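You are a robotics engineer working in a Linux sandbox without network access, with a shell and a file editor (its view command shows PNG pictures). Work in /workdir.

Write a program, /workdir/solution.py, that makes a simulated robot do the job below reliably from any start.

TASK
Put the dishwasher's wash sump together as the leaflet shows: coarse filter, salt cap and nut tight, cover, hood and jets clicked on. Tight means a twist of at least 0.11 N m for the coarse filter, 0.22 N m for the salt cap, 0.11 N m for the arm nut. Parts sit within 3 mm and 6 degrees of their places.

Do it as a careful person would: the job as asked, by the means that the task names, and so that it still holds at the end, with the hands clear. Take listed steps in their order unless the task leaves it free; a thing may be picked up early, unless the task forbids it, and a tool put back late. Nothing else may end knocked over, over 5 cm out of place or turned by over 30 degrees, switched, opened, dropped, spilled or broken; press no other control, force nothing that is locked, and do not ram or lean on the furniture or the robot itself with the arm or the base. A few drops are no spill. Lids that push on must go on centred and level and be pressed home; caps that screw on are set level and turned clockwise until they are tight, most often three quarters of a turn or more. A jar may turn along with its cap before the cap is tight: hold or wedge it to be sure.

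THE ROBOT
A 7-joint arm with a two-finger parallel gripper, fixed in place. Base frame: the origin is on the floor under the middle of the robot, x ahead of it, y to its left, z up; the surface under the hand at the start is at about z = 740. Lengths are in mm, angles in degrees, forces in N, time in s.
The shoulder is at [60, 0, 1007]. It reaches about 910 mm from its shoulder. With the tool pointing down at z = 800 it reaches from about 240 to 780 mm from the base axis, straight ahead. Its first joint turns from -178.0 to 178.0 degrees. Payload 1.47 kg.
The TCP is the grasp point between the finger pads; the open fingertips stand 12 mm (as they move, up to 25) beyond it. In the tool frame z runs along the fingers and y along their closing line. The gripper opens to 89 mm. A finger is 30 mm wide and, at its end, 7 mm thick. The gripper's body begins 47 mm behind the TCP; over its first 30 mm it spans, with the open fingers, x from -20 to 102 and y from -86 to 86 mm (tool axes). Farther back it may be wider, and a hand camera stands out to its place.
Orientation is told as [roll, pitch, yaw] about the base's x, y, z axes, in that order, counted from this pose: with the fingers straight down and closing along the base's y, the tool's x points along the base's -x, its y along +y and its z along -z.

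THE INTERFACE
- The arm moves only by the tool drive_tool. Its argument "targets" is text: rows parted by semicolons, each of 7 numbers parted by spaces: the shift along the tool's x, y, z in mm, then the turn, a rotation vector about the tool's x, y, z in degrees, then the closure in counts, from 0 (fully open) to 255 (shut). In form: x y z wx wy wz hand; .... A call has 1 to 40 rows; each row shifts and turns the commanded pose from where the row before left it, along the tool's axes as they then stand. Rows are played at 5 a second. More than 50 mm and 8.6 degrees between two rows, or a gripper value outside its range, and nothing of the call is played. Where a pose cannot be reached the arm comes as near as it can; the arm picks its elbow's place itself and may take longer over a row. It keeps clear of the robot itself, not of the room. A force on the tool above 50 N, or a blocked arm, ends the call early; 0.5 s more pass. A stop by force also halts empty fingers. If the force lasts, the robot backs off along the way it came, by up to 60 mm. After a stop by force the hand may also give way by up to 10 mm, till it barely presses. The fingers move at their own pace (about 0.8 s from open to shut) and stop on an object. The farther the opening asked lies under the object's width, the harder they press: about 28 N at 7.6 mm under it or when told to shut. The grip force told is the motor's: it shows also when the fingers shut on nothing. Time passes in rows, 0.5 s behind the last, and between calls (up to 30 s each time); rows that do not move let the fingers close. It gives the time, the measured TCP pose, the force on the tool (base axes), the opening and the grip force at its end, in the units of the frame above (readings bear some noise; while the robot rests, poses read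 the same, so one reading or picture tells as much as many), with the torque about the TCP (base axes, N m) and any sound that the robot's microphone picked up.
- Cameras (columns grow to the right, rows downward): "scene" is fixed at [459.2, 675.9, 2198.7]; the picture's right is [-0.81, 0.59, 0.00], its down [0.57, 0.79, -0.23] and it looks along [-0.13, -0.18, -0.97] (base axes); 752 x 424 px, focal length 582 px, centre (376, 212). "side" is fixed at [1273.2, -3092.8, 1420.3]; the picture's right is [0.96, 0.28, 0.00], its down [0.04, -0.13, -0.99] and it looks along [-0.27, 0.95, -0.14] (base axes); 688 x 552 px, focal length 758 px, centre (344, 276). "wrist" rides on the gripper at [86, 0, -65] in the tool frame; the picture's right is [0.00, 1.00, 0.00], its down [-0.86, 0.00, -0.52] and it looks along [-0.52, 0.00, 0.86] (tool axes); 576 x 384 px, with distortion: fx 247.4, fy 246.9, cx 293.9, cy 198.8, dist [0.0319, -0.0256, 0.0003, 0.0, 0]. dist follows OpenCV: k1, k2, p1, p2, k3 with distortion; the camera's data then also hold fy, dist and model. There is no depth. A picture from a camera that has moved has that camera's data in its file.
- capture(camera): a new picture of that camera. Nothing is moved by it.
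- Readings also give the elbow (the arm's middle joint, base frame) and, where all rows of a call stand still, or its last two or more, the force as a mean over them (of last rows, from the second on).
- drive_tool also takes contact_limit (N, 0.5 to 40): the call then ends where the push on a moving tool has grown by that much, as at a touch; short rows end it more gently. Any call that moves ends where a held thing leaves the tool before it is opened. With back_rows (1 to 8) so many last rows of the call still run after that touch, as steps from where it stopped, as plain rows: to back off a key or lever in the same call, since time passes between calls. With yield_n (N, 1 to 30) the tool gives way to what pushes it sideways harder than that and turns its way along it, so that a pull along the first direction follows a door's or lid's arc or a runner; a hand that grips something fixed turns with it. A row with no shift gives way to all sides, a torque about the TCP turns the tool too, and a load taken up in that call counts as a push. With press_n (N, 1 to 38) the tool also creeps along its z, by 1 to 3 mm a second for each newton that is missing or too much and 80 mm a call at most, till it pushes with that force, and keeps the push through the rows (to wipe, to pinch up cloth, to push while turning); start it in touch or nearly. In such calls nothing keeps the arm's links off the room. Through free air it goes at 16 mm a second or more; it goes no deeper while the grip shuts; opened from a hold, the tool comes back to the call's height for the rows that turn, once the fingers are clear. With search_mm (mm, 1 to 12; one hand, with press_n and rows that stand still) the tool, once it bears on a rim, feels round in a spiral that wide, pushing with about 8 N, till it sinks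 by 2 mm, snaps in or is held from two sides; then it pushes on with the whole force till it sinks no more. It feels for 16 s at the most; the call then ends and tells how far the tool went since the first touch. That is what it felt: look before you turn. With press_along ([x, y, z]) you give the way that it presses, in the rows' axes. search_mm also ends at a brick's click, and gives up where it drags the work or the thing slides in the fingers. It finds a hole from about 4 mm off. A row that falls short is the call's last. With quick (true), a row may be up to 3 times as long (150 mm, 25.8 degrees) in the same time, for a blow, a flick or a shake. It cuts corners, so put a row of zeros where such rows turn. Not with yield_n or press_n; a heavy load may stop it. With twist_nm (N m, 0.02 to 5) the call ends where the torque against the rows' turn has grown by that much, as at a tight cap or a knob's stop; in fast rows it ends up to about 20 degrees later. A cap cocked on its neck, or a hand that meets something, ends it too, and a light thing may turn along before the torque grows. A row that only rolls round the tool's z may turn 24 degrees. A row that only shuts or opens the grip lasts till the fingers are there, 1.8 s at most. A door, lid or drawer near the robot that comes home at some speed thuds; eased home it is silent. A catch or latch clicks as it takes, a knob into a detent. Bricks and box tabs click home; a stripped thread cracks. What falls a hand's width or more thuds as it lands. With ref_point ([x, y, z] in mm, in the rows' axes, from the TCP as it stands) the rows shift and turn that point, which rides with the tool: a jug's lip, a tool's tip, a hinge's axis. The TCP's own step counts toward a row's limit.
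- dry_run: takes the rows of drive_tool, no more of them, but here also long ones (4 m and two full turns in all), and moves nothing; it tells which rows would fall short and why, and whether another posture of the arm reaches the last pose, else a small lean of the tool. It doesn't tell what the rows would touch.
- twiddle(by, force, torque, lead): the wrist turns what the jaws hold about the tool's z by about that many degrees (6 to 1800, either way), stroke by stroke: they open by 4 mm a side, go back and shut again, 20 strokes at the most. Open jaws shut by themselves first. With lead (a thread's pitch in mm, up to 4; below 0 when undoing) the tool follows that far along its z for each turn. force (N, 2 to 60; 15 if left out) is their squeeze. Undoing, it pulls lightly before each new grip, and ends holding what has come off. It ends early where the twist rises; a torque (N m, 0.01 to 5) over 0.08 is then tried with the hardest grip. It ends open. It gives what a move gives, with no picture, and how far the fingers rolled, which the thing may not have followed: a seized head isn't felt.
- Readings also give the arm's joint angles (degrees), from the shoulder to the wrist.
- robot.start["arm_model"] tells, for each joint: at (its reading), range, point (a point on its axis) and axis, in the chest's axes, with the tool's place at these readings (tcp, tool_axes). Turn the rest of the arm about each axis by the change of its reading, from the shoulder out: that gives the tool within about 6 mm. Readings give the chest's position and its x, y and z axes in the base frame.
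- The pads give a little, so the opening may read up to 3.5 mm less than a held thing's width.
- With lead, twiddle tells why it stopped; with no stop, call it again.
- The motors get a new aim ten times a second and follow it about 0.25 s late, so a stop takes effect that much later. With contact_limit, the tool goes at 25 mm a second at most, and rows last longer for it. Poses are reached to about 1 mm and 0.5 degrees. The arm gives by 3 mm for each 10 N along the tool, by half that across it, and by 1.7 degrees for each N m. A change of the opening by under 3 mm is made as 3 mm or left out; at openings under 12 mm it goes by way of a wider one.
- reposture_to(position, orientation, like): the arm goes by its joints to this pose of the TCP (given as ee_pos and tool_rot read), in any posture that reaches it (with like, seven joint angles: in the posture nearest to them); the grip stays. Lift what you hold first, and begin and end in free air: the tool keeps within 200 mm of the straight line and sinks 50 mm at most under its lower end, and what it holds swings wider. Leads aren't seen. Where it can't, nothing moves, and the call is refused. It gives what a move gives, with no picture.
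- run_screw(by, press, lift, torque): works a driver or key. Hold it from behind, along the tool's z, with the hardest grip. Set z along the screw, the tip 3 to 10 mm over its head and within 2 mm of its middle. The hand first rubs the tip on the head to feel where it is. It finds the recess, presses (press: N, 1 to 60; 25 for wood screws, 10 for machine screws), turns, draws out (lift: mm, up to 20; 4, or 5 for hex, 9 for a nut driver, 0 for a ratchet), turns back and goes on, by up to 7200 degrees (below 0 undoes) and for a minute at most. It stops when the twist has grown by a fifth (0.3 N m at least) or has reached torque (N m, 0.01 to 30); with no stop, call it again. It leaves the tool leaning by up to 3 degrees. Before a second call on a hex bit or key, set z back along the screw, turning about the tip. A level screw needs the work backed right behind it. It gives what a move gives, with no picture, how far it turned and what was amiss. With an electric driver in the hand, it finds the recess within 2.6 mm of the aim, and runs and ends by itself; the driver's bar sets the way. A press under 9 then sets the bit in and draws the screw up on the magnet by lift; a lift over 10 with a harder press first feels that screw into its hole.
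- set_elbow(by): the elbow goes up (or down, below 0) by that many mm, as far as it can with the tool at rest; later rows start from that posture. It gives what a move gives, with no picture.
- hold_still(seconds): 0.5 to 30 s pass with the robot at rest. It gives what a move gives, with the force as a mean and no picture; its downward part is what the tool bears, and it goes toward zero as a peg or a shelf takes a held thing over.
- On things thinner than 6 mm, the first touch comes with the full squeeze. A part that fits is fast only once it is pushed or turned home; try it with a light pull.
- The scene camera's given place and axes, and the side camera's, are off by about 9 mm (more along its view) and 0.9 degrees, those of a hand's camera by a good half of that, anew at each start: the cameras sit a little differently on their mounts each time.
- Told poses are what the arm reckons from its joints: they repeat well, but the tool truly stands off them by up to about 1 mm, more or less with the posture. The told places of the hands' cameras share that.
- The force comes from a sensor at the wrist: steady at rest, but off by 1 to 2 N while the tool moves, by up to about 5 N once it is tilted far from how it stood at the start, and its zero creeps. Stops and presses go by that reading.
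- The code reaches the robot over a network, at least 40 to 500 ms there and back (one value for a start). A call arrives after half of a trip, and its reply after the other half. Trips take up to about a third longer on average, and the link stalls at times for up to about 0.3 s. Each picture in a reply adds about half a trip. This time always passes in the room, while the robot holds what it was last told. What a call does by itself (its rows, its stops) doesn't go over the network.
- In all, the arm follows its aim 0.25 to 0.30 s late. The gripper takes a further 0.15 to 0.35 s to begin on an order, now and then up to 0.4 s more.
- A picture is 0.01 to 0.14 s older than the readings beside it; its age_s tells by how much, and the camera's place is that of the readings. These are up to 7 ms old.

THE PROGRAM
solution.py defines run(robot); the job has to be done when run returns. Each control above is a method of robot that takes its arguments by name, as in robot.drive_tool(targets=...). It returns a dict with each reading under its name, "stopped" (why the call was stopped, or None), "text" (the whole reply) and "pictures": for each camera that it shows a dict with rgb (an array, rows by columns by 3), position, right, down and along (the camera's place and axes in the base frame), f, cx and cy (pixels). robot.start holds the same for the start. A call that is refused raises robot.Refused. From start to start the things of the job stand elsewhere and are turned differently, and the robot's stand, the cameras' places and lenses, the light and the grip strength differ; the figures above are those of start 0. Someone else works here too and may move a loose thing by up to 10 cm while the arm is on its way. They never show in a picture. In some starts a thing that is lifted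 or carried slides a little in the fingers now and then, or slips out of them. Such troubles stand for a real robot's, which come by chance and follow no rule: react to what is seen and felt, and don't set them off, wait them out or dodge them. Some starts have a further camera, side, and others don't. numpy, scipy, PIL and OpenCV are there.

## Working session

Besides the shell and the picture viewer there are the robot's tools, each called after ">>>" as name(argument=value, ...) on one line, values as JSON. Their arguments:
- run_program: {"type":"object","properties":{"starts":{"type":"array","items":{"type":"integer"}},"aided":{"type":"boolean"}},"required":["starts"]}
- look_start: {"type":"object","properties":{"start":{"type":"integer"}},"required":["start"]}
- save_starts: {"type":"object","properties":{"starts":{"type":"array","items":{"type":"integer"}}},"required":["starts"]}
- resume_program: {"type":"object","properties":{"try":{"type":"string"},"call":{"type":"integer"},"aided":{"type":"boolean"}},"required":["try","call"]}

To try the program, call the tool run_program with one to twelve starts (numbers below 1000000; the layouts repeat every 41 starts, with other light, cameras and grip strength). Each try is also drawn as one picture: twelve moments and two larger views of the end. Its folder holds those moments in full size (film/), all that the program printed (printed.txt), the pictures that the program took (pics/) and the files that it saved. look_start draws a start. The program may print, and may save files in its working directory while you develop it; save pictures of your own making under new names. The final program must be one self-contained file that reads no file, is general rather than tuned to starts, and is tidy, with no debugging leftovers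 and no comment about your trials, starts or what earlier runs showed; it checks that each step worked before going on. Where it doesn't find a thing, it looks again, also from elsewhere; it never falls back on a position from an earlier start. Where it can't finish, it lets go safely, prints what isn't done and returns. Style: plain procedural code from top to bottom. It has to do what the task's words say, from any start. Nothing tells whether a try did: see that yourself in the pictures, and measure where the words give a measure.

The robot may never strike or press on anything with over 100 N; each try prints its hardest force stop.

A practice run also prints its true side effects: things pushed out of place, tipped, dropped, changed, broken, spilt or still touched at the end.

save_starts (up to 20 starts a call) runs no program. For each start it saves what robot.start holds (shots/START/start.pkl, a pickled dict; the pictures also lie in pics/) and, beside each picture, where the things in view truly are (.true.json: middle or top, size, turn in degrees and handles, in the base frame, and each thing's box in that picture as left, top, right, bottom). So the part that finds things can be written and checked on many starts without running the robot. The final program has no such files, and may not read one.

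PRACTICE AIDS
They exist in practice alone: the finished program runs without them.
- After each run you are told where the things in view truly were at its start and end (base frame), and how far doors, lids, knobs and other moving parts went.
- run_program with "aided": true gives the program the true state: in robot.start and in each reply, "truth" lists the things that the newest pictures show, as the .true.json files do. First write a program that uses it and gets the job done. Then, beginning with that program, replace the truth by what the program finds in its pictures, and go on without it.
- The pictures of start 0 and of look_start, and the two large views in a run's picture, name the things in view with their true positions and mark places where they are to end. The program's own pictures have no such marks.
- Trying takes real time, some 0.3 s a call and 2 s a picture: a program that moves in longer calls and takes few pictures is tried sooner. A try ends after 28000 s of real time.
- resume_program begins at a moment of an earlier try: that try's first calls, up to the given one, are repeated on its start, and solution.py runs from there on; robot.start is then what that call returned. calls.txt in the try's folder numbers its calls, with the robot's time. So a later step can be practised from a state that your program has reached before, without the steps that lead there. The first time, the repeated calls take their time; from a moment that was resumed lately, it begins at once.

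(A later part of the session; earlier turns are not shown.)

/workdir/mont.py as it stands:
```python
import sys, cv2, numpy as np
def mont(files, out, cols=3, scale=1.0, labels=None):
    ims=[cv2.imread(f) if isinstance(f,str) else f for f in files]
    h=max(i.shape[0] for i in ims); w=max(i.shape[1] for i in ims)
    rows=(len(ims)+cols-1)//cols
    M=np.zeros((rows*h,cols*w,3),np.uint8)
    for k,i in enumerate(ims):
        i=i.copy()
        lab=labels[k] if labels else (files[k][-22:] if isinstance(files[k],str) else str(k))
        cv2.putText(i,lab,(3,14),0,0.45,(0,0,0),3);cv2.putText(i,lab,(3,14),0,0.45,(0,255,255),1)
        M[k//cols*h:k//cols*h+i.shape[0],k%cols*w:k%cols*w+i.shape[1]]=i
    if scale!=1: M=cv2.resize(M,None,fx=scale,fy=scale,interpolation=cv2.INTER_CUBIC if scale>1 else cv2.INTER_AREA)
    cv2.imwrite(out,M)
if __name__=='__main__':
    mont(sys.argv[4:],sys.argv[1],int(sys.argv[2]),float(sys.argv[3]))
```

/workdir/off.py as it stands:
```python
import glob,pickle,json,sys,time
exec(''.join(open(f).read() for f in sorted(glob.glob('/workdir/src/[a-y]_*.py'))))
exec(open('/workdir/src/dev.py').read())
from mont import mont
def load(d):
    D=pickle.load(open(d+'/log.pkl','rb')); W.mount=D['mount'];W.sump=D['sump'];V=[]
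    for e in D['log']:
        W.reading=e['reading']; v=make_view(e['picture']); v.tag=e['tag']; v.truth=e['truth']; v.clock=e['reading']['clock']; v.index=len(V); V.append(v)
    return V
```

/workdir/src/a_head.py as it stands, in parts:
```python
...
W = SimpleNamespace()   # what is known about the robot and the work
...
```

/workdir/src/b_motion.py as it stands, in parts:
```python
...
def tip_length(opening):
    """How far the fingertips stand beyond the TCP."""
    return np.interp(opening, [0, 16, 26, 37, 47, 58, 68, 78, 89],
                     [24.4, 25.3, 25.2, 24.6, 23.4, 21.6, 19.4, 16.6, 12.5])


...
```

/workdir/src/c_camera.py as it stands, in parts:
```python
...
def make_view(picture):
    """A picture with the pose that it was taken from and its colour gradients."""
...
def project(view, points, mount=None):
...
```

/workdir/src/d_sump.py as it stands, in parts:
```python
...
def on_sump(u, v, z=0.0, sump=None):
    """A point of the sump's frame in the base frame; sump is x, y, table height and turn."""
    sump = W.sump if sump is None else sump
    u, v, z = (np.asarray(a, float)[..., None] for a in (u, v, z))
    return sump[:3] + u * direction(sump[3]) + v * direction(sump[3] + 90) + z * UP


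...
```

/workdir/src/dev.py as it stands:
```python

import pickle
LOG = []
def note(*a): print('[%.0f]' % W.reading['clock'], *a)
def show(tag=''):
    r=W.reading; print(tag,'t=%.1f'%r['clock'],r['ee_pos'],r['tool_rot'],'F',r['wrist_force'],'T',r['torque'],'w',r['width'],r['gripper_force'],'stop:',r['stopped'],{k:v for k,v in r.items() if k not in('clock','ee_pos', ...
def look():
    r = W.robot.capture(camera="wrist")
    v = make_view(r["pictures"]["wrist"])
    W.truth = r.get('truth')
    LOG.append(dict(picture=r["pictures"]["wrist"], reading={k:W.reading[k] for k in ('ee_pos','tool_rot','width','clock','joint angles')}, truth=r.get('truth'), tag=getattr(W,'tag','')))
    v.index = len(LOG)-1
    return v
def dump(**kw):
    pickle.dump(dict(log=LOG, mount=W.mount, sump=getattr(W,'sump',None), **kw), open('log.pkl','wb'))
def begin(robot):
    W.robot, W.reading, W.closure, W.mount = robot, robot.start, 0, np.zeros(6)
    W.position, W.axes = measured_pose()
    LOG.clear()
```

View /workdir/v/a.png

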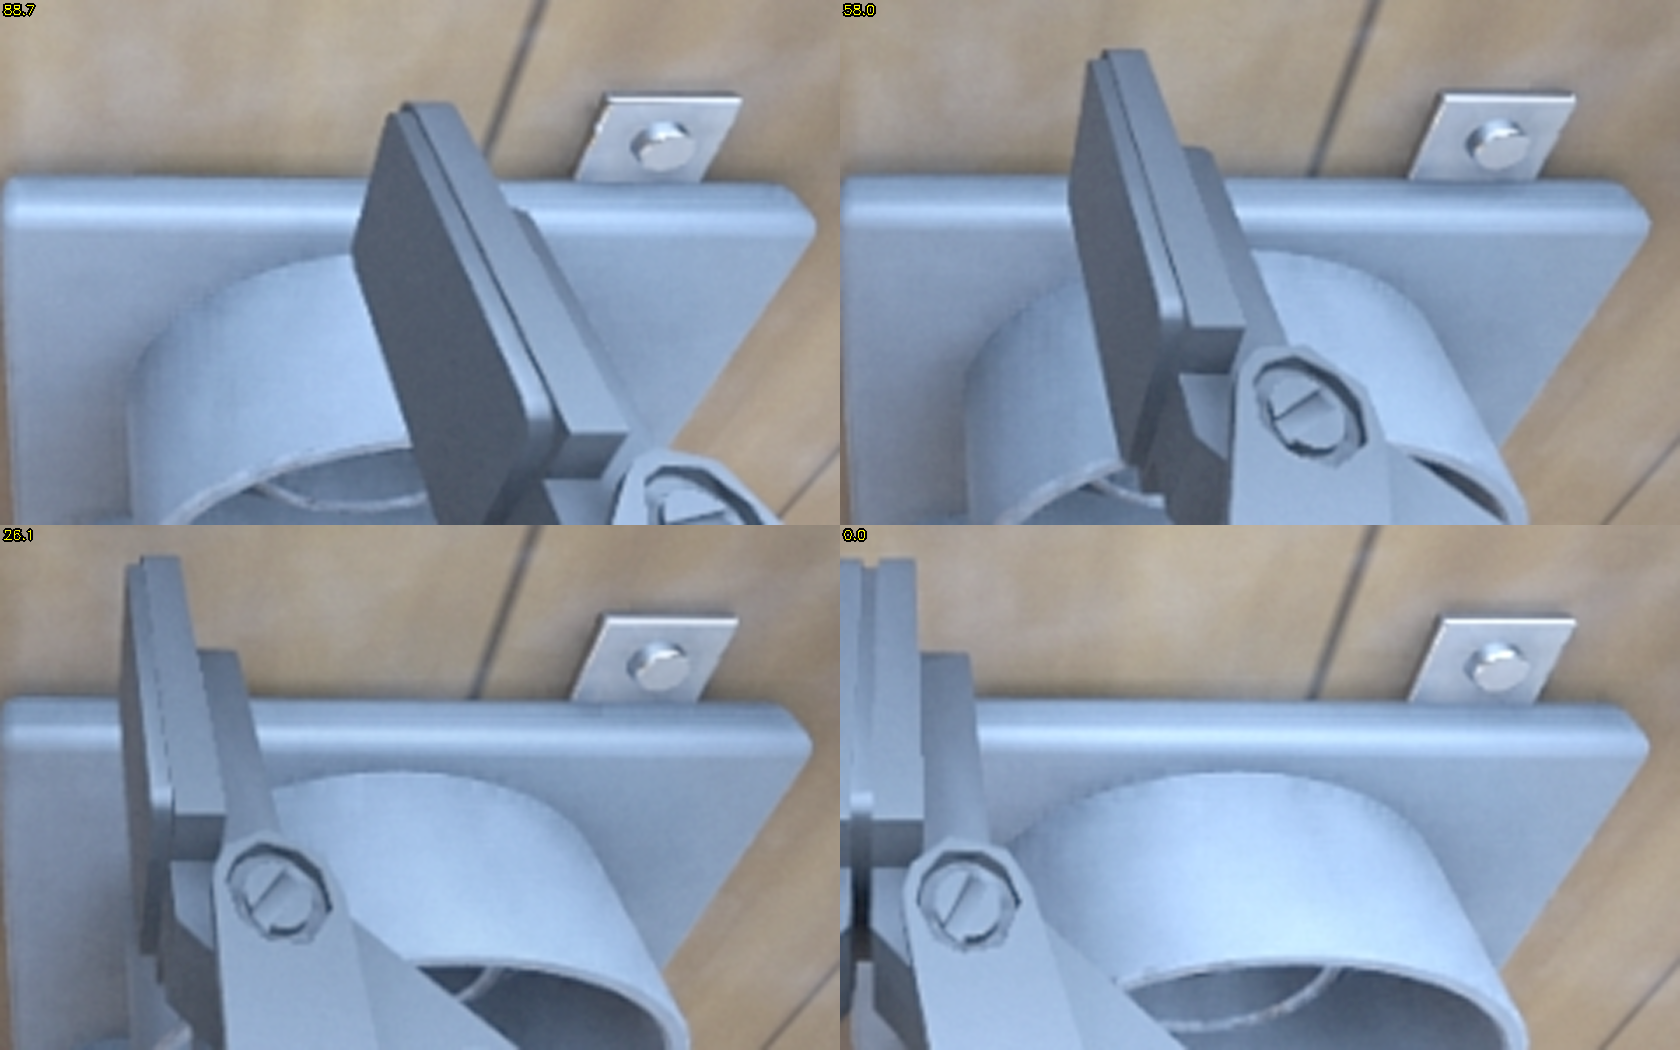

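```bash
cd /workdir; python3 - <<'EOF'
exec(open('off.py').read())
L=pickle.load(open('runs/006_start3/log.pkl','rb'))
W.mount=np.array([0.18,0.17,0.23,2.85,-6.06,-5.4])
P={'tip_outer':{0:(455,103),3:(1143,50),6:(178,557),9:(915,560)},
'pad_front_inner':{0:(390,115),3:(1088,62),6:(127,568)},
'pad_back_inner':{0:(352,250),3:(1068,200)},
'plate_top_outer':{0:(626,433),3:(1244,327),6:(224,814),9:(922,820)},
'rib':{0:(527,211),3:(1212,151),6:(237,652),9:(970,655)},
'screw':{3:(1308,413),6:(280,900),9:(968,900)},
'link':{3:(1385,432),6:(350,920),9:(1037,920)},
'link2':{3:(1510,520),6:(520,1048),9:(1183,1048)}}
V={}
for i in (0,3,6,9):
    W.reading=dict(ee_pos=L[i]['ee'],tool_rot=L[i]['rot'],width=L[i]['width']); V[i]=make_view(L[i])
for n,o in P.items():
    def res(x):
        return np.concatenate([project(V[i],V[i].tcp+V[i].tool@np.array([x[0],x[1]+V[i].opening/2,x[2]+tip_length(V[i].opening)]))-np.array([280+(q[0]%840+.5)/3.5-.5,234+(q[1]%525+.5)/3.5-.5]) for i,q in o.items()])
    r=least_squares(res,np.array([10,0,-10.]));print(n,r.x.round(1),r.fun.round(1))
EOF
```

```text
tip_outer [17.6  6.2 -4.6] [-0.2  0.1  0.6  0.4 -0.7 -0.3  0.3 -0.2]
pad_front_inner [13.7  0.1 -2.6] [-0.2 -0.3  0.5  0.3 -0.3  0. ]
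pad_back_inner [-13.1   0.2  -2.6] [-0.3  0.6  0.3 -0.6]
plate_top_outer [ 17.5   6.1 -40.9] [ 0.3 -0.5 -0.1  0.1 -0.8  0.2  0.5  0.3]
rib [  9.1  13.4 -13. ] [ 0.5  0.2 -0.7 -0.2 -0.7 -0.2  0.8  0.1]
screw [ 15.1  10.2 -47.1] [ 0.5  0.1 -1.4 -1.1  0.8  1. ]
link [ 15.   16.1 -48.7] [ 0.4  0.5 -1.1 -1.3  0.7  0.8]
link2 [ -1.8  32.8 -50.5] [ 2.4  7.4 -7.4 -4.9  5.2 -2.5]
```

```bash
cd /workdir; python3 - <<'EOF'
exec(open('off.py').read())
V=load('runs/008_start10')
ims=[]
for v in [V[i] for i in (3,5,-3,-2)]:
    I=cv2.resize(v.rgb[...,::-1],None,fx=1.5,fy=1.5)
    for vv,col in ((346,(0,255,0)),(400,(0,0,255)),(500,(255,0,0))):
        for z in (0,-740):
            P=project(v,on_sump(np.arange(-600,500,10),vv,z))*1.5
            for q in P: cv2.circle(I,tuple(int(a) for a in q),1 if z==0 else 2,col,-1)
    ims.append(I)
mont(ims,'v/a.png',2)
EOF
```

```text
(no output)
```

View /workdir/v/a.png

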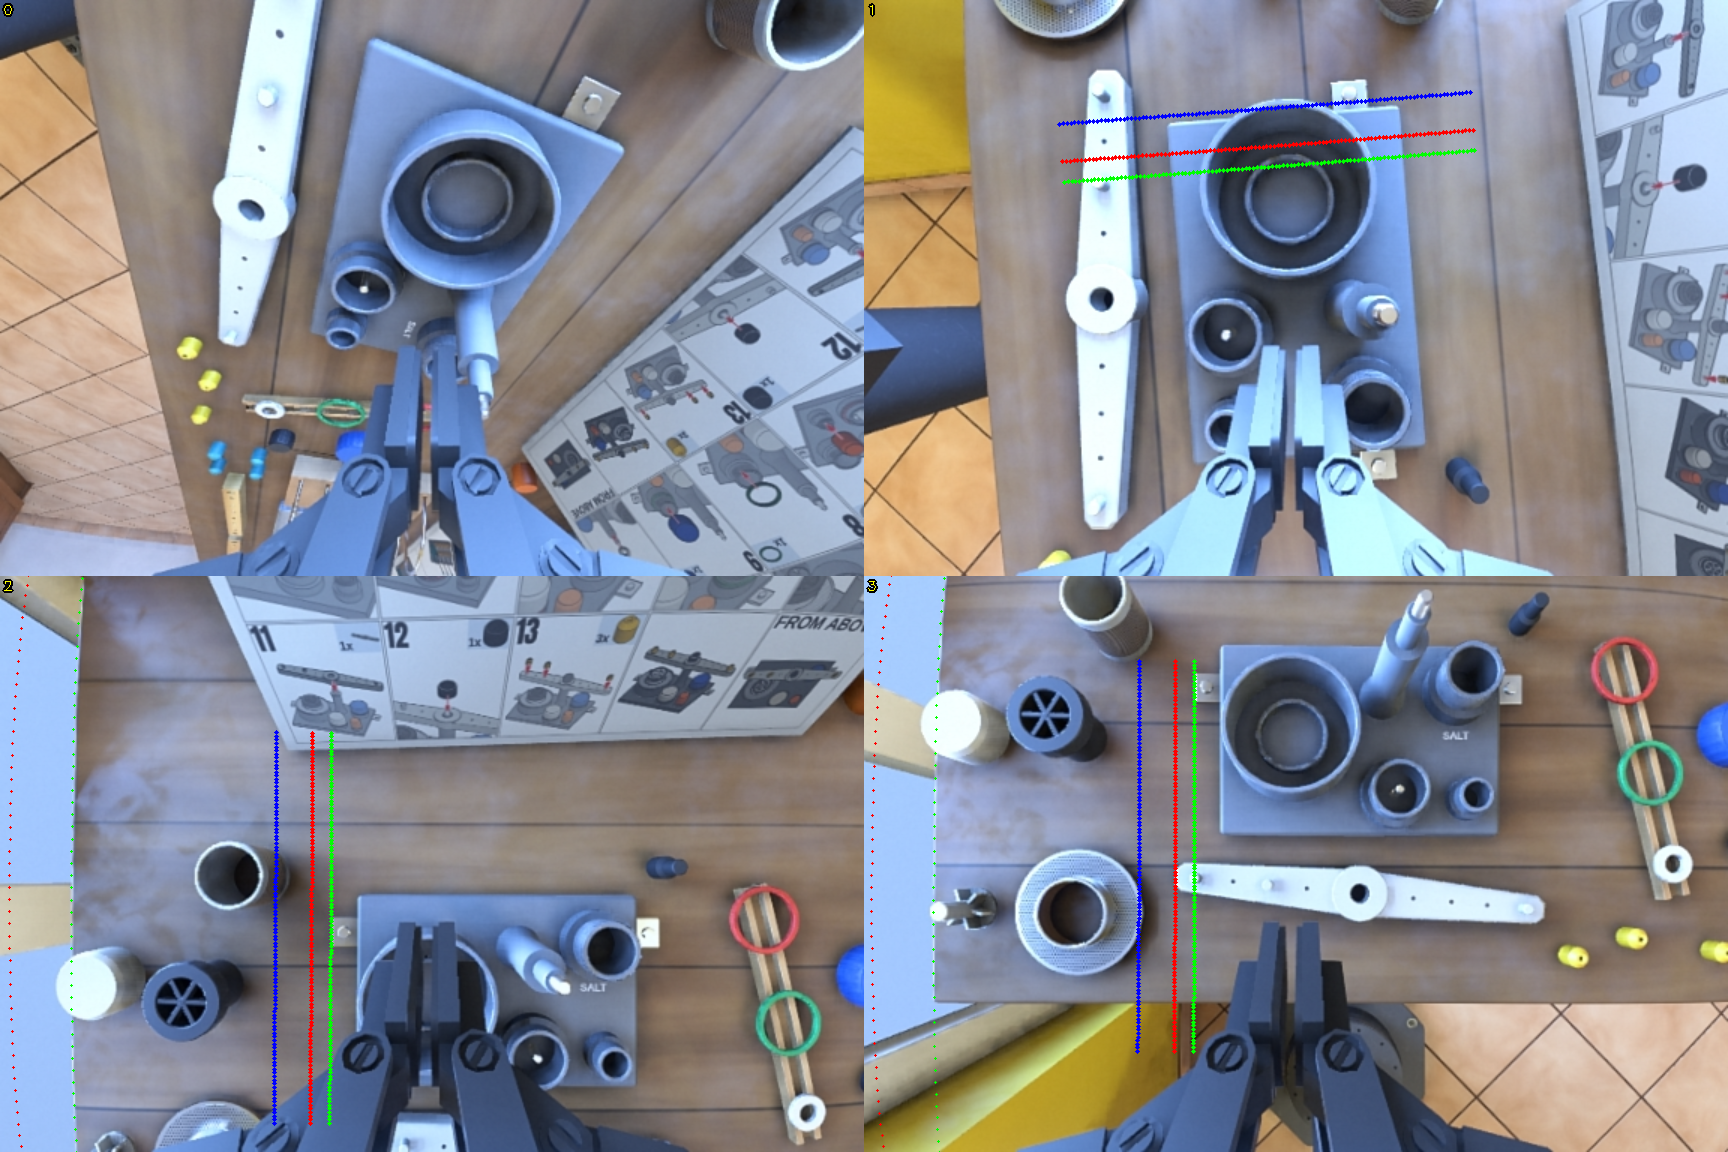

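```bash
cd /workdir && ls && ls src && cat src/a_head.py src/b_motion.py src/c_camera.py
```

```text
ba.py
devlib.py
e1.py
e2.py
e3.py
e4.py
e5.py
fit3.pkl
geo.py
m1.py
m2.py
m3.py
mont.py
mos.py
off.py
pics
runs
rz.py
shots
solution.py
src
start0
v
a_head.py
b_motion.py
c_camera.py
d_sump.py
dev.py
"""Assembles the dishwasher's wash sump in the order of its leaflet.

Lengths are in mm, angles in degrees, forces in N.  A tool pose is a position, a heading (the
compass direction of the hand camera's side) and a lean (of the fingers toward that side).
The sump's frame has u toward the leaflet, v along the sump to the left and z up from the table.
"""
from types import SimpleNamespace

import cv2
import numpy as np
from scipy.optimize import least_squares
from scipy.spatial.transform import Rotation

UP = np.array([0.0, 0.0, 1.0])
SHOULDER = np.array([60.0, 0.0, 1007.0])
TABLE_Z = 740.0
FULL_OPENING = 88.7
MAX_SWING = 158.0       # heading against the arm's own bearing that the last joint allows

# Bosses of the sump: u, v, height of the rim, inner radius of the rim.
BOSSES = {
    "bowl": (0.0, 55.0, 42.6, 45.8),
    "pump": (-44.2, -26.3, 32.7, 18.3),
    "valve": (-48.2, -83.4, 30.7, 9.4),
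    "salt": (37.9, -75.5, 42.9, 16.8),
    "tower": (33.8, -16.8, 83.5, 13.1),
}

W = SimpleNamespace()   # what is known about the robot and the work


class Failure(Exception):
    """A step that could not be done."""


# ---------------------------------------------------------------- moving the arm

def wrap(angle):
    return (angle + 180.0) % 360.0 - 180.0


def direction(angle):
    return np.array([np.cos(np.radians(angle)), np.sin(np.radians(angle)), 0.0])


def bearing(point):
    return np.degrees(np.arctan2(point[1] - SHOULDER[1], point[0] - SHOULDER[0]))


def reach(point):
    return np.hypot(point[0] - SHOULDER[0], point[1] - SHOULDER[1])


def tool_axes(heading, lean=0.0):
    """The tool's x, y and z as columns."""
    c, s = np.cos(np.radians(lean)), np.sin(np.radians(lean))
    x, z = c * direction(heading) + s * UP, s * direction(heading) - c * UP
    return np.column_stack([x, np.cross(z, x), z])


def heading_and_lean(axes):
    heading = np.degrees(np.arctan2(axes[0, 1], -axes[1, 1]))
    return heading, np.degrees(np.arctan2(axes[2, 0], -axes[2, 2]))


def measured_pose():
    turn = Rotation.from_euler("xyz", W.reading["tool_rot"], degrees=True).as_matrix()
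    return np.array(W.reading["ee_pos"], float), turn @ np.diag([-1.0, 1.0, -1.0])


def tip_length(opening):
    """How far the fingertips stand beyond the TCP."""
    return np.interp(opening, [0, 16, 26, 37, 47, 58, 68, 78, 89],
                     [24.4, 25.3, 25.2, 24.6, 23.4, 21.6, 19.4, 16.6, 12.5])


def counts(opening):
    return int(np.clip(round(255 * (1 - opening / FULL_OPENING)), 0, 255))


def reposture(position, heading, lean=0.0, like=None):
    """Go to a pose by the joints; afterwards the commanded pose is known exactly."""
    axes = tool_axes(heading, lean)
    angles = Rotation.from_matrix(axes @ np.diag([-1.0, 1.0, -1.0])).as_euler("xyz", degrees=True)
    W.reading = W.robot.reposture_to(position=[float(x) for x in position],
                                     orientation=[float(x) for x in angles],
                                     like=[float(x) for x in like or W.reading["joint angles"]])
    W.position, W.axes = np.array(position, float), axes


def drive(poses, **options):
    """Play a list of (position, axes) as rows; returns why it stopped early, or None."""
    for first in range(0, len(poses), 40):
        rows = []
        for position, axes in poses[first:first + 40]:
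            shift = W.axes.T @ (position - W.position)
            turn = Rotation.from_matrix(W.axes.T @ axes).as_rotvec(degrees=True)
            rows.append(" ".join("%.3f" % x for x in [*shift, *turn]) + " %d" % W.closure)
            W.position, W.axes = position, axes
        W.reading = W.robot.drive_tool(targets="; ".join(rows), **options)
        if W.reading["stopped"]:
            return W.reading["stopped"]
    return None


def path_to(position, heading, lean, step):
    """Poses along a straight line that bends round the robot, with the wrist within its range."""
    start, position = W.position, np.array(position, float)
    heading0, lean0 = heading_and_lean(W.axes)
    heading0 = bearing(start) + wrap(heading0 - bearing(start))
    heading = bearing(position) + wrap(heading - bearing(position))
    swing0, swing = heading0 - bearing(start), heading - bearing(position)
    nearest = min(reach(start), reach(position), 300.0)
    t = np.linspace(0, 1, 201)
    points = start + t[:, None] * (position - start)
    flat = points[:, :2] - SHOULDER[:2]
    points[:, :2] = SHOULDER[:2] + flat * np.maximum(1, nearest / np.hypot(*flat.T))[:, None]
    headings = heading0 + t * (heading - heading0)
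    limit = max(abs(swing0), abs(swing), MAX_SWING)
    headings = np.clip(headings, bearing(points.T) - limit, bearing(points.T) + limit)
    leans = lean0 + t * (lean - lean0)
    cost = np.maximum(np.linalg.norm(np.diff(points, axis=0), axis=1) / step,
                      np.hypot(np.diff(headings), np.diff(leans)) / 7.5)
    cost = np.r_[0, np.cumsum(cost + 1e-9)]
    marks = np.linspace(0, cost[-1], int(np.ceil(cost[-1])) + 1)[1:]
    table = np.column_stack([np.interp(marks, cost, x) for x in (*points.T, headings, leans)])
    return [(row[:3], tool_axes(row[3], row[4])) for row in table]


def move(position, heading=None, lean=None, step=40.0, **options):
    """Move in free air and come to rest."""
    now = heading_and_lean(W.axes)
    poses = path_to(position, now[0] if heading is None else heading,
                    now[1] if lean is None else lean, step)
    stopped = drive(poses + poses[-1:], **options)
    if stopped:
        W.position, W.axes = measured_pose()
    return stopped


def set_opening(opening):
    W.closure = counts(opening)
    drive([(W.position, W.axes)])
    return W.reading["width"]


# ---------------------------------------------------------------- the hand camera

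def make_view(picture):
    """A picture with the pose that it was taken from and its colour gradients."""
    position, axes = measured_pose()
    u, _, vt = np.linalg.svd(np.array([picture["right"], picture["down"], picture["along"]], float))
    view = SimpleNamespace(
        told_axes=u @ vt, told_place=np.array(picture["position"], float), tcp=position, tool=axes,
        focal=np.array([picture["f"], picture["fy"]]), centre=np.array([picture["cx"], picture["cy"]]),
        dist=np.array(picture["dist"], float), opening=W.reading["width"], rgb=picture["rgb"])
    view.tone = cv2.GaussianBlur(np.sqrt(view.rgb.astype(np.float32) + 5), (0, 0), 0.7)
    view.gx, view.gy = cv2.Scharr(view.tone, -1, 1, 0) / 32, cv2.Scharr(view.tone, -1, 0, 1) / 32
    return view


def look():
    return make_view(W.robot.capture(camera="wrist")["pictures"]["wrist"])


def camera(view, mount=None):
    """The camera's true axes (rows) and place; mount is its error: three turns, three shifts."""
    mount = W.mount if mount is None else mount
    turn = cv2.Rodrigues(np.radians(mount[:3]))[0]
    return turn @ view.told_axes, view.told_place + view.told_axes.T @ mount[3:]


def project(view, points, mount=None):
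    axes, place = camera(view, mount)
    local = (points - place) @ axes.T
    flat = local[..., :2] / np.maximum(local[..., 2:], 1.0)
    r2 = np.minimum((flat ** 2).sum(-1, keepdims=True), 2.5)
    k1, k2, p1 = view.dist[:3]
    bent = flat * (1 + k1 * r2 + k2 * r2 ** 2 + 2 * p1 * flat[..., 1:]) + p1 * r2 * np.array([0, 1])
    return bent * view.focal + view.centre


def sample(image, pixels):
    flat = pixels.reshape(-1, pixels.shape[-2], 2).astype(np.float32)
    values = cv2.remap(image, flat[..., 0], flat[..., 1], cv2.INTER_LINEAR, borderMode=cv2.BORDER_REPLICATE)
    return values.reshape(pixels.shape[:-1] + image.shape[2:])


def finger_mask(view):
    """1 where the picture shows the room, 0 on the fingers and at the border."""
    if not hasattr(view, "clear"):
        view.clear = np.zeros(view.rgb.shape[:2], np.float32)
        view.clear[3:-3, 3:-3] = 1
        half, tip = view.opening / 2, tip_length(view.opening)
        for side in (-1, 1):
            for x, y0, y1, z0, z1 in ((15.5, -0.8, 8.5, tip + 0.8, tip - 45), (16, 0, 14, tip - 12, tip - 45),
                                      (19, 0, 24, tip - 30, tip - 60), (21, 6, 38, tip - 45, tip - 80)):
                corners = np.array([[a, side * (half + b), c] for a in (-x, x) for b in (y0, y1) for c in (z0, z1)])
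                pixels = project(view, view.tcp + corners @ view.tool.T)
                cv2.fillConvexPoly(view.clear, cv2.convexHull(np.round(pixels).astype(np.int32)), 0)
    return view.clear


def pose_to_see(target, distance, heading, lean):
    """Where the TCP has to be for the camera to look at the target from that distance."""
    local = np.array([86.0, 0.0, -65.0]) + distance * np.array([-0.518, 0.0, 0.856])
    return np.asarray(target, float) - tool_axes(heading, lean) @ local


def find_edges(view, points, tangents, outward, sign, span):
    """The strongest edge across each projected model point, within span pixels.

    sign is +1 where the picture gets brighter outward, -1 where it gets darker, 0 for any change.
    Returns the edge pixels, their normals and their strengths (0 where there is none)."""
    pixels = project(view, points)
    along = project(view, points + 0.1 * tangents) - pixels
    normals = along[:, ::-1] * [1, -1] / (np.linalg.norm(along, axis=1, keepdims=True) + 1e-9)
    normals *= np.where(((project(view, points + 0.1 * outward) - pixels) * normals).sum(1) < 0, -1, 1)[:, None]
    steps = np.arange(-span, span + 0.01, 0.25)
    line = pixels[:, None] + steps[:, None] * normals[:, None]
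    slope = sample(view.gx, line) * normals[:, None, :1] + sample(view.gy, line) * normals[:, None, 1:]
    sign = np.broadcast_to(sign, len(points))[:, None]
    slope = np.where(sign == 0, np.sqrt((slope ** 2).mean(-1)), sign * slope.mean(-1))
    best, peak = slope.argmax(1), slope.max(1)
    weights = np.maximum(0, slope - 0.7 * peak[:, None]) * (abs(steps - steps[best][:, None]) < 1.6)
    offset = (weights * steps).sum(1) / (weights.sum(1) + 1e-9)
    valid = (best > 0) & (best < len(steps) - 1) & (peak > 0.1) & (sample(finger_mask(view), line).min(1) > 0.5)
    return pixels + offset[:, None] * normals, normals, peak * valid
```

```bash
cd /workdir && cat src/d_sump.py src/dev.py e5.py off.py mos.py mont.py
```

```text
# ---------------------------------------------------------------- the sump

def on_sump(u, v, z=0.0, sump=None):
    """A point of the sump's frame in the base frame; sump is x, y, table height and turn."""
    sump = W.sump if sump is None else sump
    u, v, z = (np.asarray(a, float)[..., None] for a in (u, v, z))
    return sump[:3] + u * direction(sump[3]) + v * direction(sump[3] + 90) + z * UP


def in_sump(point):
    offset = np.asarray(point, float) - W.sump[:3]
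    return np.stack([offset @ direction(W.sump[3]), offset @ direction(W.sump[3] + 90), offset[..., 2]], -1)


def circle_response(view, grid, radius, cell):
    """How well a circle that is darker inside fits at each point of a level grid."""
    pixels = project(view, grid)
    grey = cv2.GaussianBlur(sample(view.tone.mean(2), pixels), (0, 0), 0.6)
    gx, gy = cv2.Scharr(grey, -1, 1, 0) / 32, cv2.Scharr(grey, -1, 0, 1) / 32
    weight = (sample(finger_mask(view), pixels) > 0.5) / (np.hypot(gx, gy) + 0.25)
    size = int(radius / cell) + 3
    y, x = np.mgrid[-size:size + 1, -size:size + 1]
    distance = np.hypot(x, y) + 1e-6
    ring = np.exp(-0.5 * ((distance - radius / cell) / 0.6) ** 2)
    ring /= ring.sum()
    return (cv2.filter2D(gx * weight, -1, ring * x / distance) + cv2.filter2D(gy * weight, -1, ring * y / distance))


def detect_sump(view):
    """The best place for the pattern of the sump's four rims in one picture, and its score."""
    cell = 2.0
    corner = np.array([-100.0, -500.0])
    grid = np.stack(np.meshgrid(corner[0] + cell * np.arange(500), corner[1] + cell * np.arange(700), [0.0]), -1)[:, :, 0]
    rims = [BOSSES[name] for name in ("bowl", "pump", "valve", "salt")]
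    maps = [circle_response(view, grid + (TABLE_Z + z) * UP, r, cell).astype(np.float32) for _, _, z, r in rims]
    maps = [cv2.dilate(m, np.ones((2, 2), np.uint8)) for m in maps]
    best = (-1.0, None)
    for turn in np.arange(-180.0, 180.0, 2.0):
        total = 0
        for (u, v, _, _), response in zip(rims, maps):
            dx, dy, _ = (u * direction(turn) + v * direction(turn + 90)) / cell
            total = total + cv2.warpAffine(response, np.array([[1, 0, -dx], [0, 1, -dy]]), response.shape[::-1])
        row, column = np.unravel_index(total.argmax(), total.shape)
        if total[row, column] / 4 > best[0]:
            best = (total[row, column] / 4, np.array([*grid[row, column, :2], TABLE_Z, turn]))
    return best


def rim_points(names, sump):
    """Points round the named rims, with their tangents, outward directions and edge signs."""
    angles = np.arange(0, 360, 7.5)
    outward = np.tile(np.column_stack([np.cos(np.radians(angles)), np.sin(np.radians(angles)), 0 * angles]), (len(names), 1))
    u, v, z, radius = np.repeat([BOSSES[name] for name in names], len(angles), axis=0).T
    signs = np.repeat([name != "tower" for name in names], len(angles)).astype(int)
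    return on_sump(u, v, z, sump) + radius[:, None] * outward, np.cross(UP, outward), outward, signs


def calibrate(views, spans):
    """Fit the camera's mount and the sump's pose to the rims; returns the share of edges that agree."""
    names = list(BOSSES)
    for span in spans:
        points, tangents, outward, signs = rim_points(names, W.sump)
        edges = [find_edges(view, points, tangents, outward, signs, span) for view in views]

        def errors(x):
            model = rim_points(names, x[6:])[0]
            parts = [((project(view, model, x[:6]) - pixels) * normals).sum(1)[strength > 0]
                     for view, (pixels, normals, strength) in zip(views, edges)]
            return np.concatenate(parts + [x[:3] / 1.5, x[3:6] / 15, [(x[8] - TABLE_Z) / 1.5]])

        fit = least_squares(errors, np.r_[W.mount, W.sump], loss="cauchy", f_scale=max(0.4, span / 6), max_nfev=15)
        W.mount, W.sump = fit.x[:6], fit.x[6:]
    return (abs(fit.fun) < 0.6).sum() / (len(views) * len(points))


def find_sump():
    """Look over the table from above until the sump shows."""
    first = bearing(W.position)
    reposture(SHOULDER + 400 * direction(first) + 70 * UP, first, 31, like=[first, 0, 0, 120, 0, 30, 0])
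    set_opening(4)
    best = (-1.0, None)
    for distance, angle in ((450, 25), (450, -10), (450, 55), (350, 10), (550, 40), (400, -45), (400, 85)):
        move(SHOULDER + distance * direction(angle) + 50 * UP, angle, 31)
        view = look()
        best = max(best, detect_sump(view), key=lambda found: found[0])
        note("sump score", best)
        if best[0] > 0.45:
            return best[1]
    raise Failure("the sump was not found")


def measure_sump():
    """Walk round the sump to learn its pose and how the camera truly sits on the hand."""
    W.sump = find_sump()
    views = []
    for swing, lean, distance in ((0, 31, 230), (50, 10, 240), (100, -12, 240), (150, 0, 260), (75, 31, 200),
                                  (-25, 10, 260), (-75, 31, 200), (-150, 0, 240), (-100, -12, 240), (-50, 20, 300)):
        heading = bearing(W.sump) + swing
        move(pose_to_see(on_sump(0, -10, 45), distance, heading, lean), heading, lean)
        views.append(look())
    guesses = [detect_sump(view) for view in views]
    W.guesses = guesses
    W.sump = align_views(views, guesses)
    agreement = calibrate(views, (3, 2, 1.5, 1.5))
    note("sump", W.sump.round(2), "mount", W.mount.round(2), "agreement", agreement)
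    if agreement < 0.4:
        raise Failure("the sump's rims could not be measured")
    return views


def align_views(views, guesses):
    """A first mount and sump pose that explain where each picture puts the sump."""
    rims = np.array(list(BOSSES.values())).T[:3]
    seen = [(view, project(view, on_sump(*rims, sump))) for view, (score, sump) in zip(views, guesses)
            if score > 0.3 and np.linalg.norm(sump[:2] - W.sump[:2]) < 40 and abs(wrap(sump[3] - W.sump[3])) < 12]
    if len(seen) < 4:
        raise Failure("the sump was lost from sight")

    def errors(x):
        parts = [(project(view, on_sump(*rims, x[6:]), x[:6]) - pixels).ravel() for view, pixels in seen]
        return np.concatenate(parts + [x[:3] / 0.3, x[3:6] / 2, [(x[8] - TABLE_Z) * 3]])

    fit = least_squares(errors, np.r_[W.mount, W.sump], loss="soft_l1")
    W.mount = fit.x[:6]
    return fit.x[6:]


def survey():
    """Pictures from above of the whole work area."""
    views = []
    for u, v in ((-110, -250), (90, -250), (90, 0), (90, 260), (-110, 260), (-110, 0)):
        move(pose_to_see(on_sump(u, v), 300, W.sump[3], 31), W.sump[3], 31)
        views.append(look())
    return views


import pickle
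LOG = []
def note(*a): print('[%.0f]' % W.reading['clock'], *a)
def show(tag=''):
    r=W.reading; print(tag,'t=%.1f'%r['clock'],r['ee_pos'],r['tool_rot'],'F',r['wrist_force'],'T',r['torque'],'w',r['width'],r['gripper_force'],'stop:',r['stopped'],{k:v for k,v in r.items() if k not in('clock','ee_pos','tool_rot','wrist_force','torque','width','gripper_force','stopped','text','pictures','joint angles','elbow','chest position','chest axes','truth','arm_model') and not k.startswith('joints allow')})
def look():
    r = W.robot.capture(camera="wrist")
    v = make_view(r["pictures"]["wrist"])
    W.truth = r.get('truth')
    LOG.append(dict(picture=r["pictures"]["wrist"], reading={k:W.reading[k] for k in ('ee_pos','tool_rot','width','clock','joint angles')}, truth=r.get('truth'), tag=getattr(W,'tag','')))
    v.index = len(LOG)-1
    return v
def dump(**kw):
    pickle.dump(dict(log=LOG, mount=W.mount, sump=getattr(W,'sump',None), **kw), open('log.pkl','wb'))
def begin(robot):
    W.robot, W.reading, W.closure, W.mount = robot, robot.start, 0, np.zeros(6)
    W.position, W.axes = measured_pose()
    LOG.clear()
def run(robot):
    begin(robot)
    try:
        W.tag='cal'; measure_sump()
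        print([round(float(g[0]),2) for g in W.guesses])
        W.tag='survey'; survey()
    finally: dump()
import glob,pickle,json,sys,time
exec(''.join(open(f).read() for f in sorted(glob.glob('/workdir/src/[a-y]_*.py'))))
exec(open('/workdir/src/dev.py').read())
from mont import mont
def load(d):
    D=pickle.load(open(d+'/log.pkl','rb')); W.mount=D['mount'];W.sump=D['sump'];V=[]
    for e in D['log']:
        W.reading=e['reading']; v=make_view(e['picture']); v.tag=e['tag']; v.truth=e['truth']; v.clock=e['reading']['clock']; v.index=len(V); V.append(v)
    return V
exec(open('off.py').read())
def mosaic(V,z=0,cell=2.0,U=(-330,330),Vv=(-560,520)):
    u=np.arange(U[1],U[0],-cell);v=np.arange(Vv[1],Vv[0],-cell)
    G=on_sump(u[:,None]+0*v,v+0*u[:,None],z)
    acc=0;ws=0
    for w in V:
        px=project(w,G);m=sample(finger_mask(w),px)>0.9
        d=np.linalg.norm(G-camera(w)[1],axis=-1); wt=m*(300/d)**30
        acc=acc+sample(w.rgb,px)*wt[...,None];ws=ws+wt
    return (acc/(ws[...,None]+1e-30)).astype(np.uint8)[...,::-1].copy()
if __name__=='__main__':
    ims=[]
    for d in sys.argv[1:]:
        V=[v for v in load(d) if v.tag=='survey']; I=mosaic(V)
        for k in range(-500,501,100):
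            for j in range(-300,301,100): cv2.circle(I,(int((520-k)/2),int((330-j)/2)),1,(0,255,0),-1)
        ims.append(I)
    mont(ims,'v/a.png',3,labels=sys.argv[1:])
import sys, cv2, numpy as np
def mont(files, out, cols=3, scale=1.0, labels=None):
    ims=[cv2.imread(f) if isinstance(f,str) else f for f in files]
    h=max(i.shape[0] for i in ims); w=max(i.shape[1] for i in ims)
    rows=(len(ims)+cols-1)//cols
    M=np.zeros((rows*h,cols*w,3),np.uint8)
    for k,i in enumerate(ims):
        i=i.copy()
        lab=labels[k] if labels else (files[k][-22:] if isinstance(files[k],str) else str(k))
        cv2.putText(i,lab,(3,14),0,0.45,(0,0,0),3);cv2.putText(i,lab,(3,14),0,0.45,(0,255,255),1)
        M[k//cols*h:k//cols*h+i.shape[0],k%cols*w:k%cols*w+i.shape[1]]=i
    if scale!=1: M=cv2.resize(M,None,fx=scale,fy=scale,interpolation=cv2.INTER_CUBIC if scale>1 else cv2.INTER_AREA)
    cv2.imwrite(out,M)
if __name__=='__main__':
    mont(sys.argv[4:],sys.argv[1],int(sys.argv[2]),float(sys.argv[3]))
```

View /workdir/start0/pics/000_scene.png

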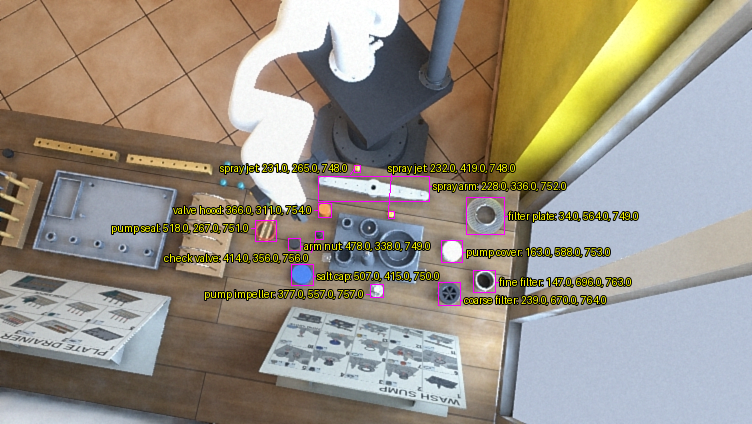

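```bash
cd /workdir && python mos.py runs/008_start3 runs/008_start0 runs/008_start1 runs/008_start2 runs/008_start4 runs/008_start5 && ls runs v; cat shots/3/*.true.json | head -c 1500; ls shots/3
```

```text
runs:
003_start3
004_start14
005_start3
006_start3
007_start3
008_start0
008_start1
008_start10
008_start11
008_start2
008_start3
008_start4
008_start5
008_start6
008_start7
008_start8
008_start9

v:
a.png
b.png
c.png
d.png
pics
start.pklcat: 'shots/3/*.true.json': No such file or directory
```

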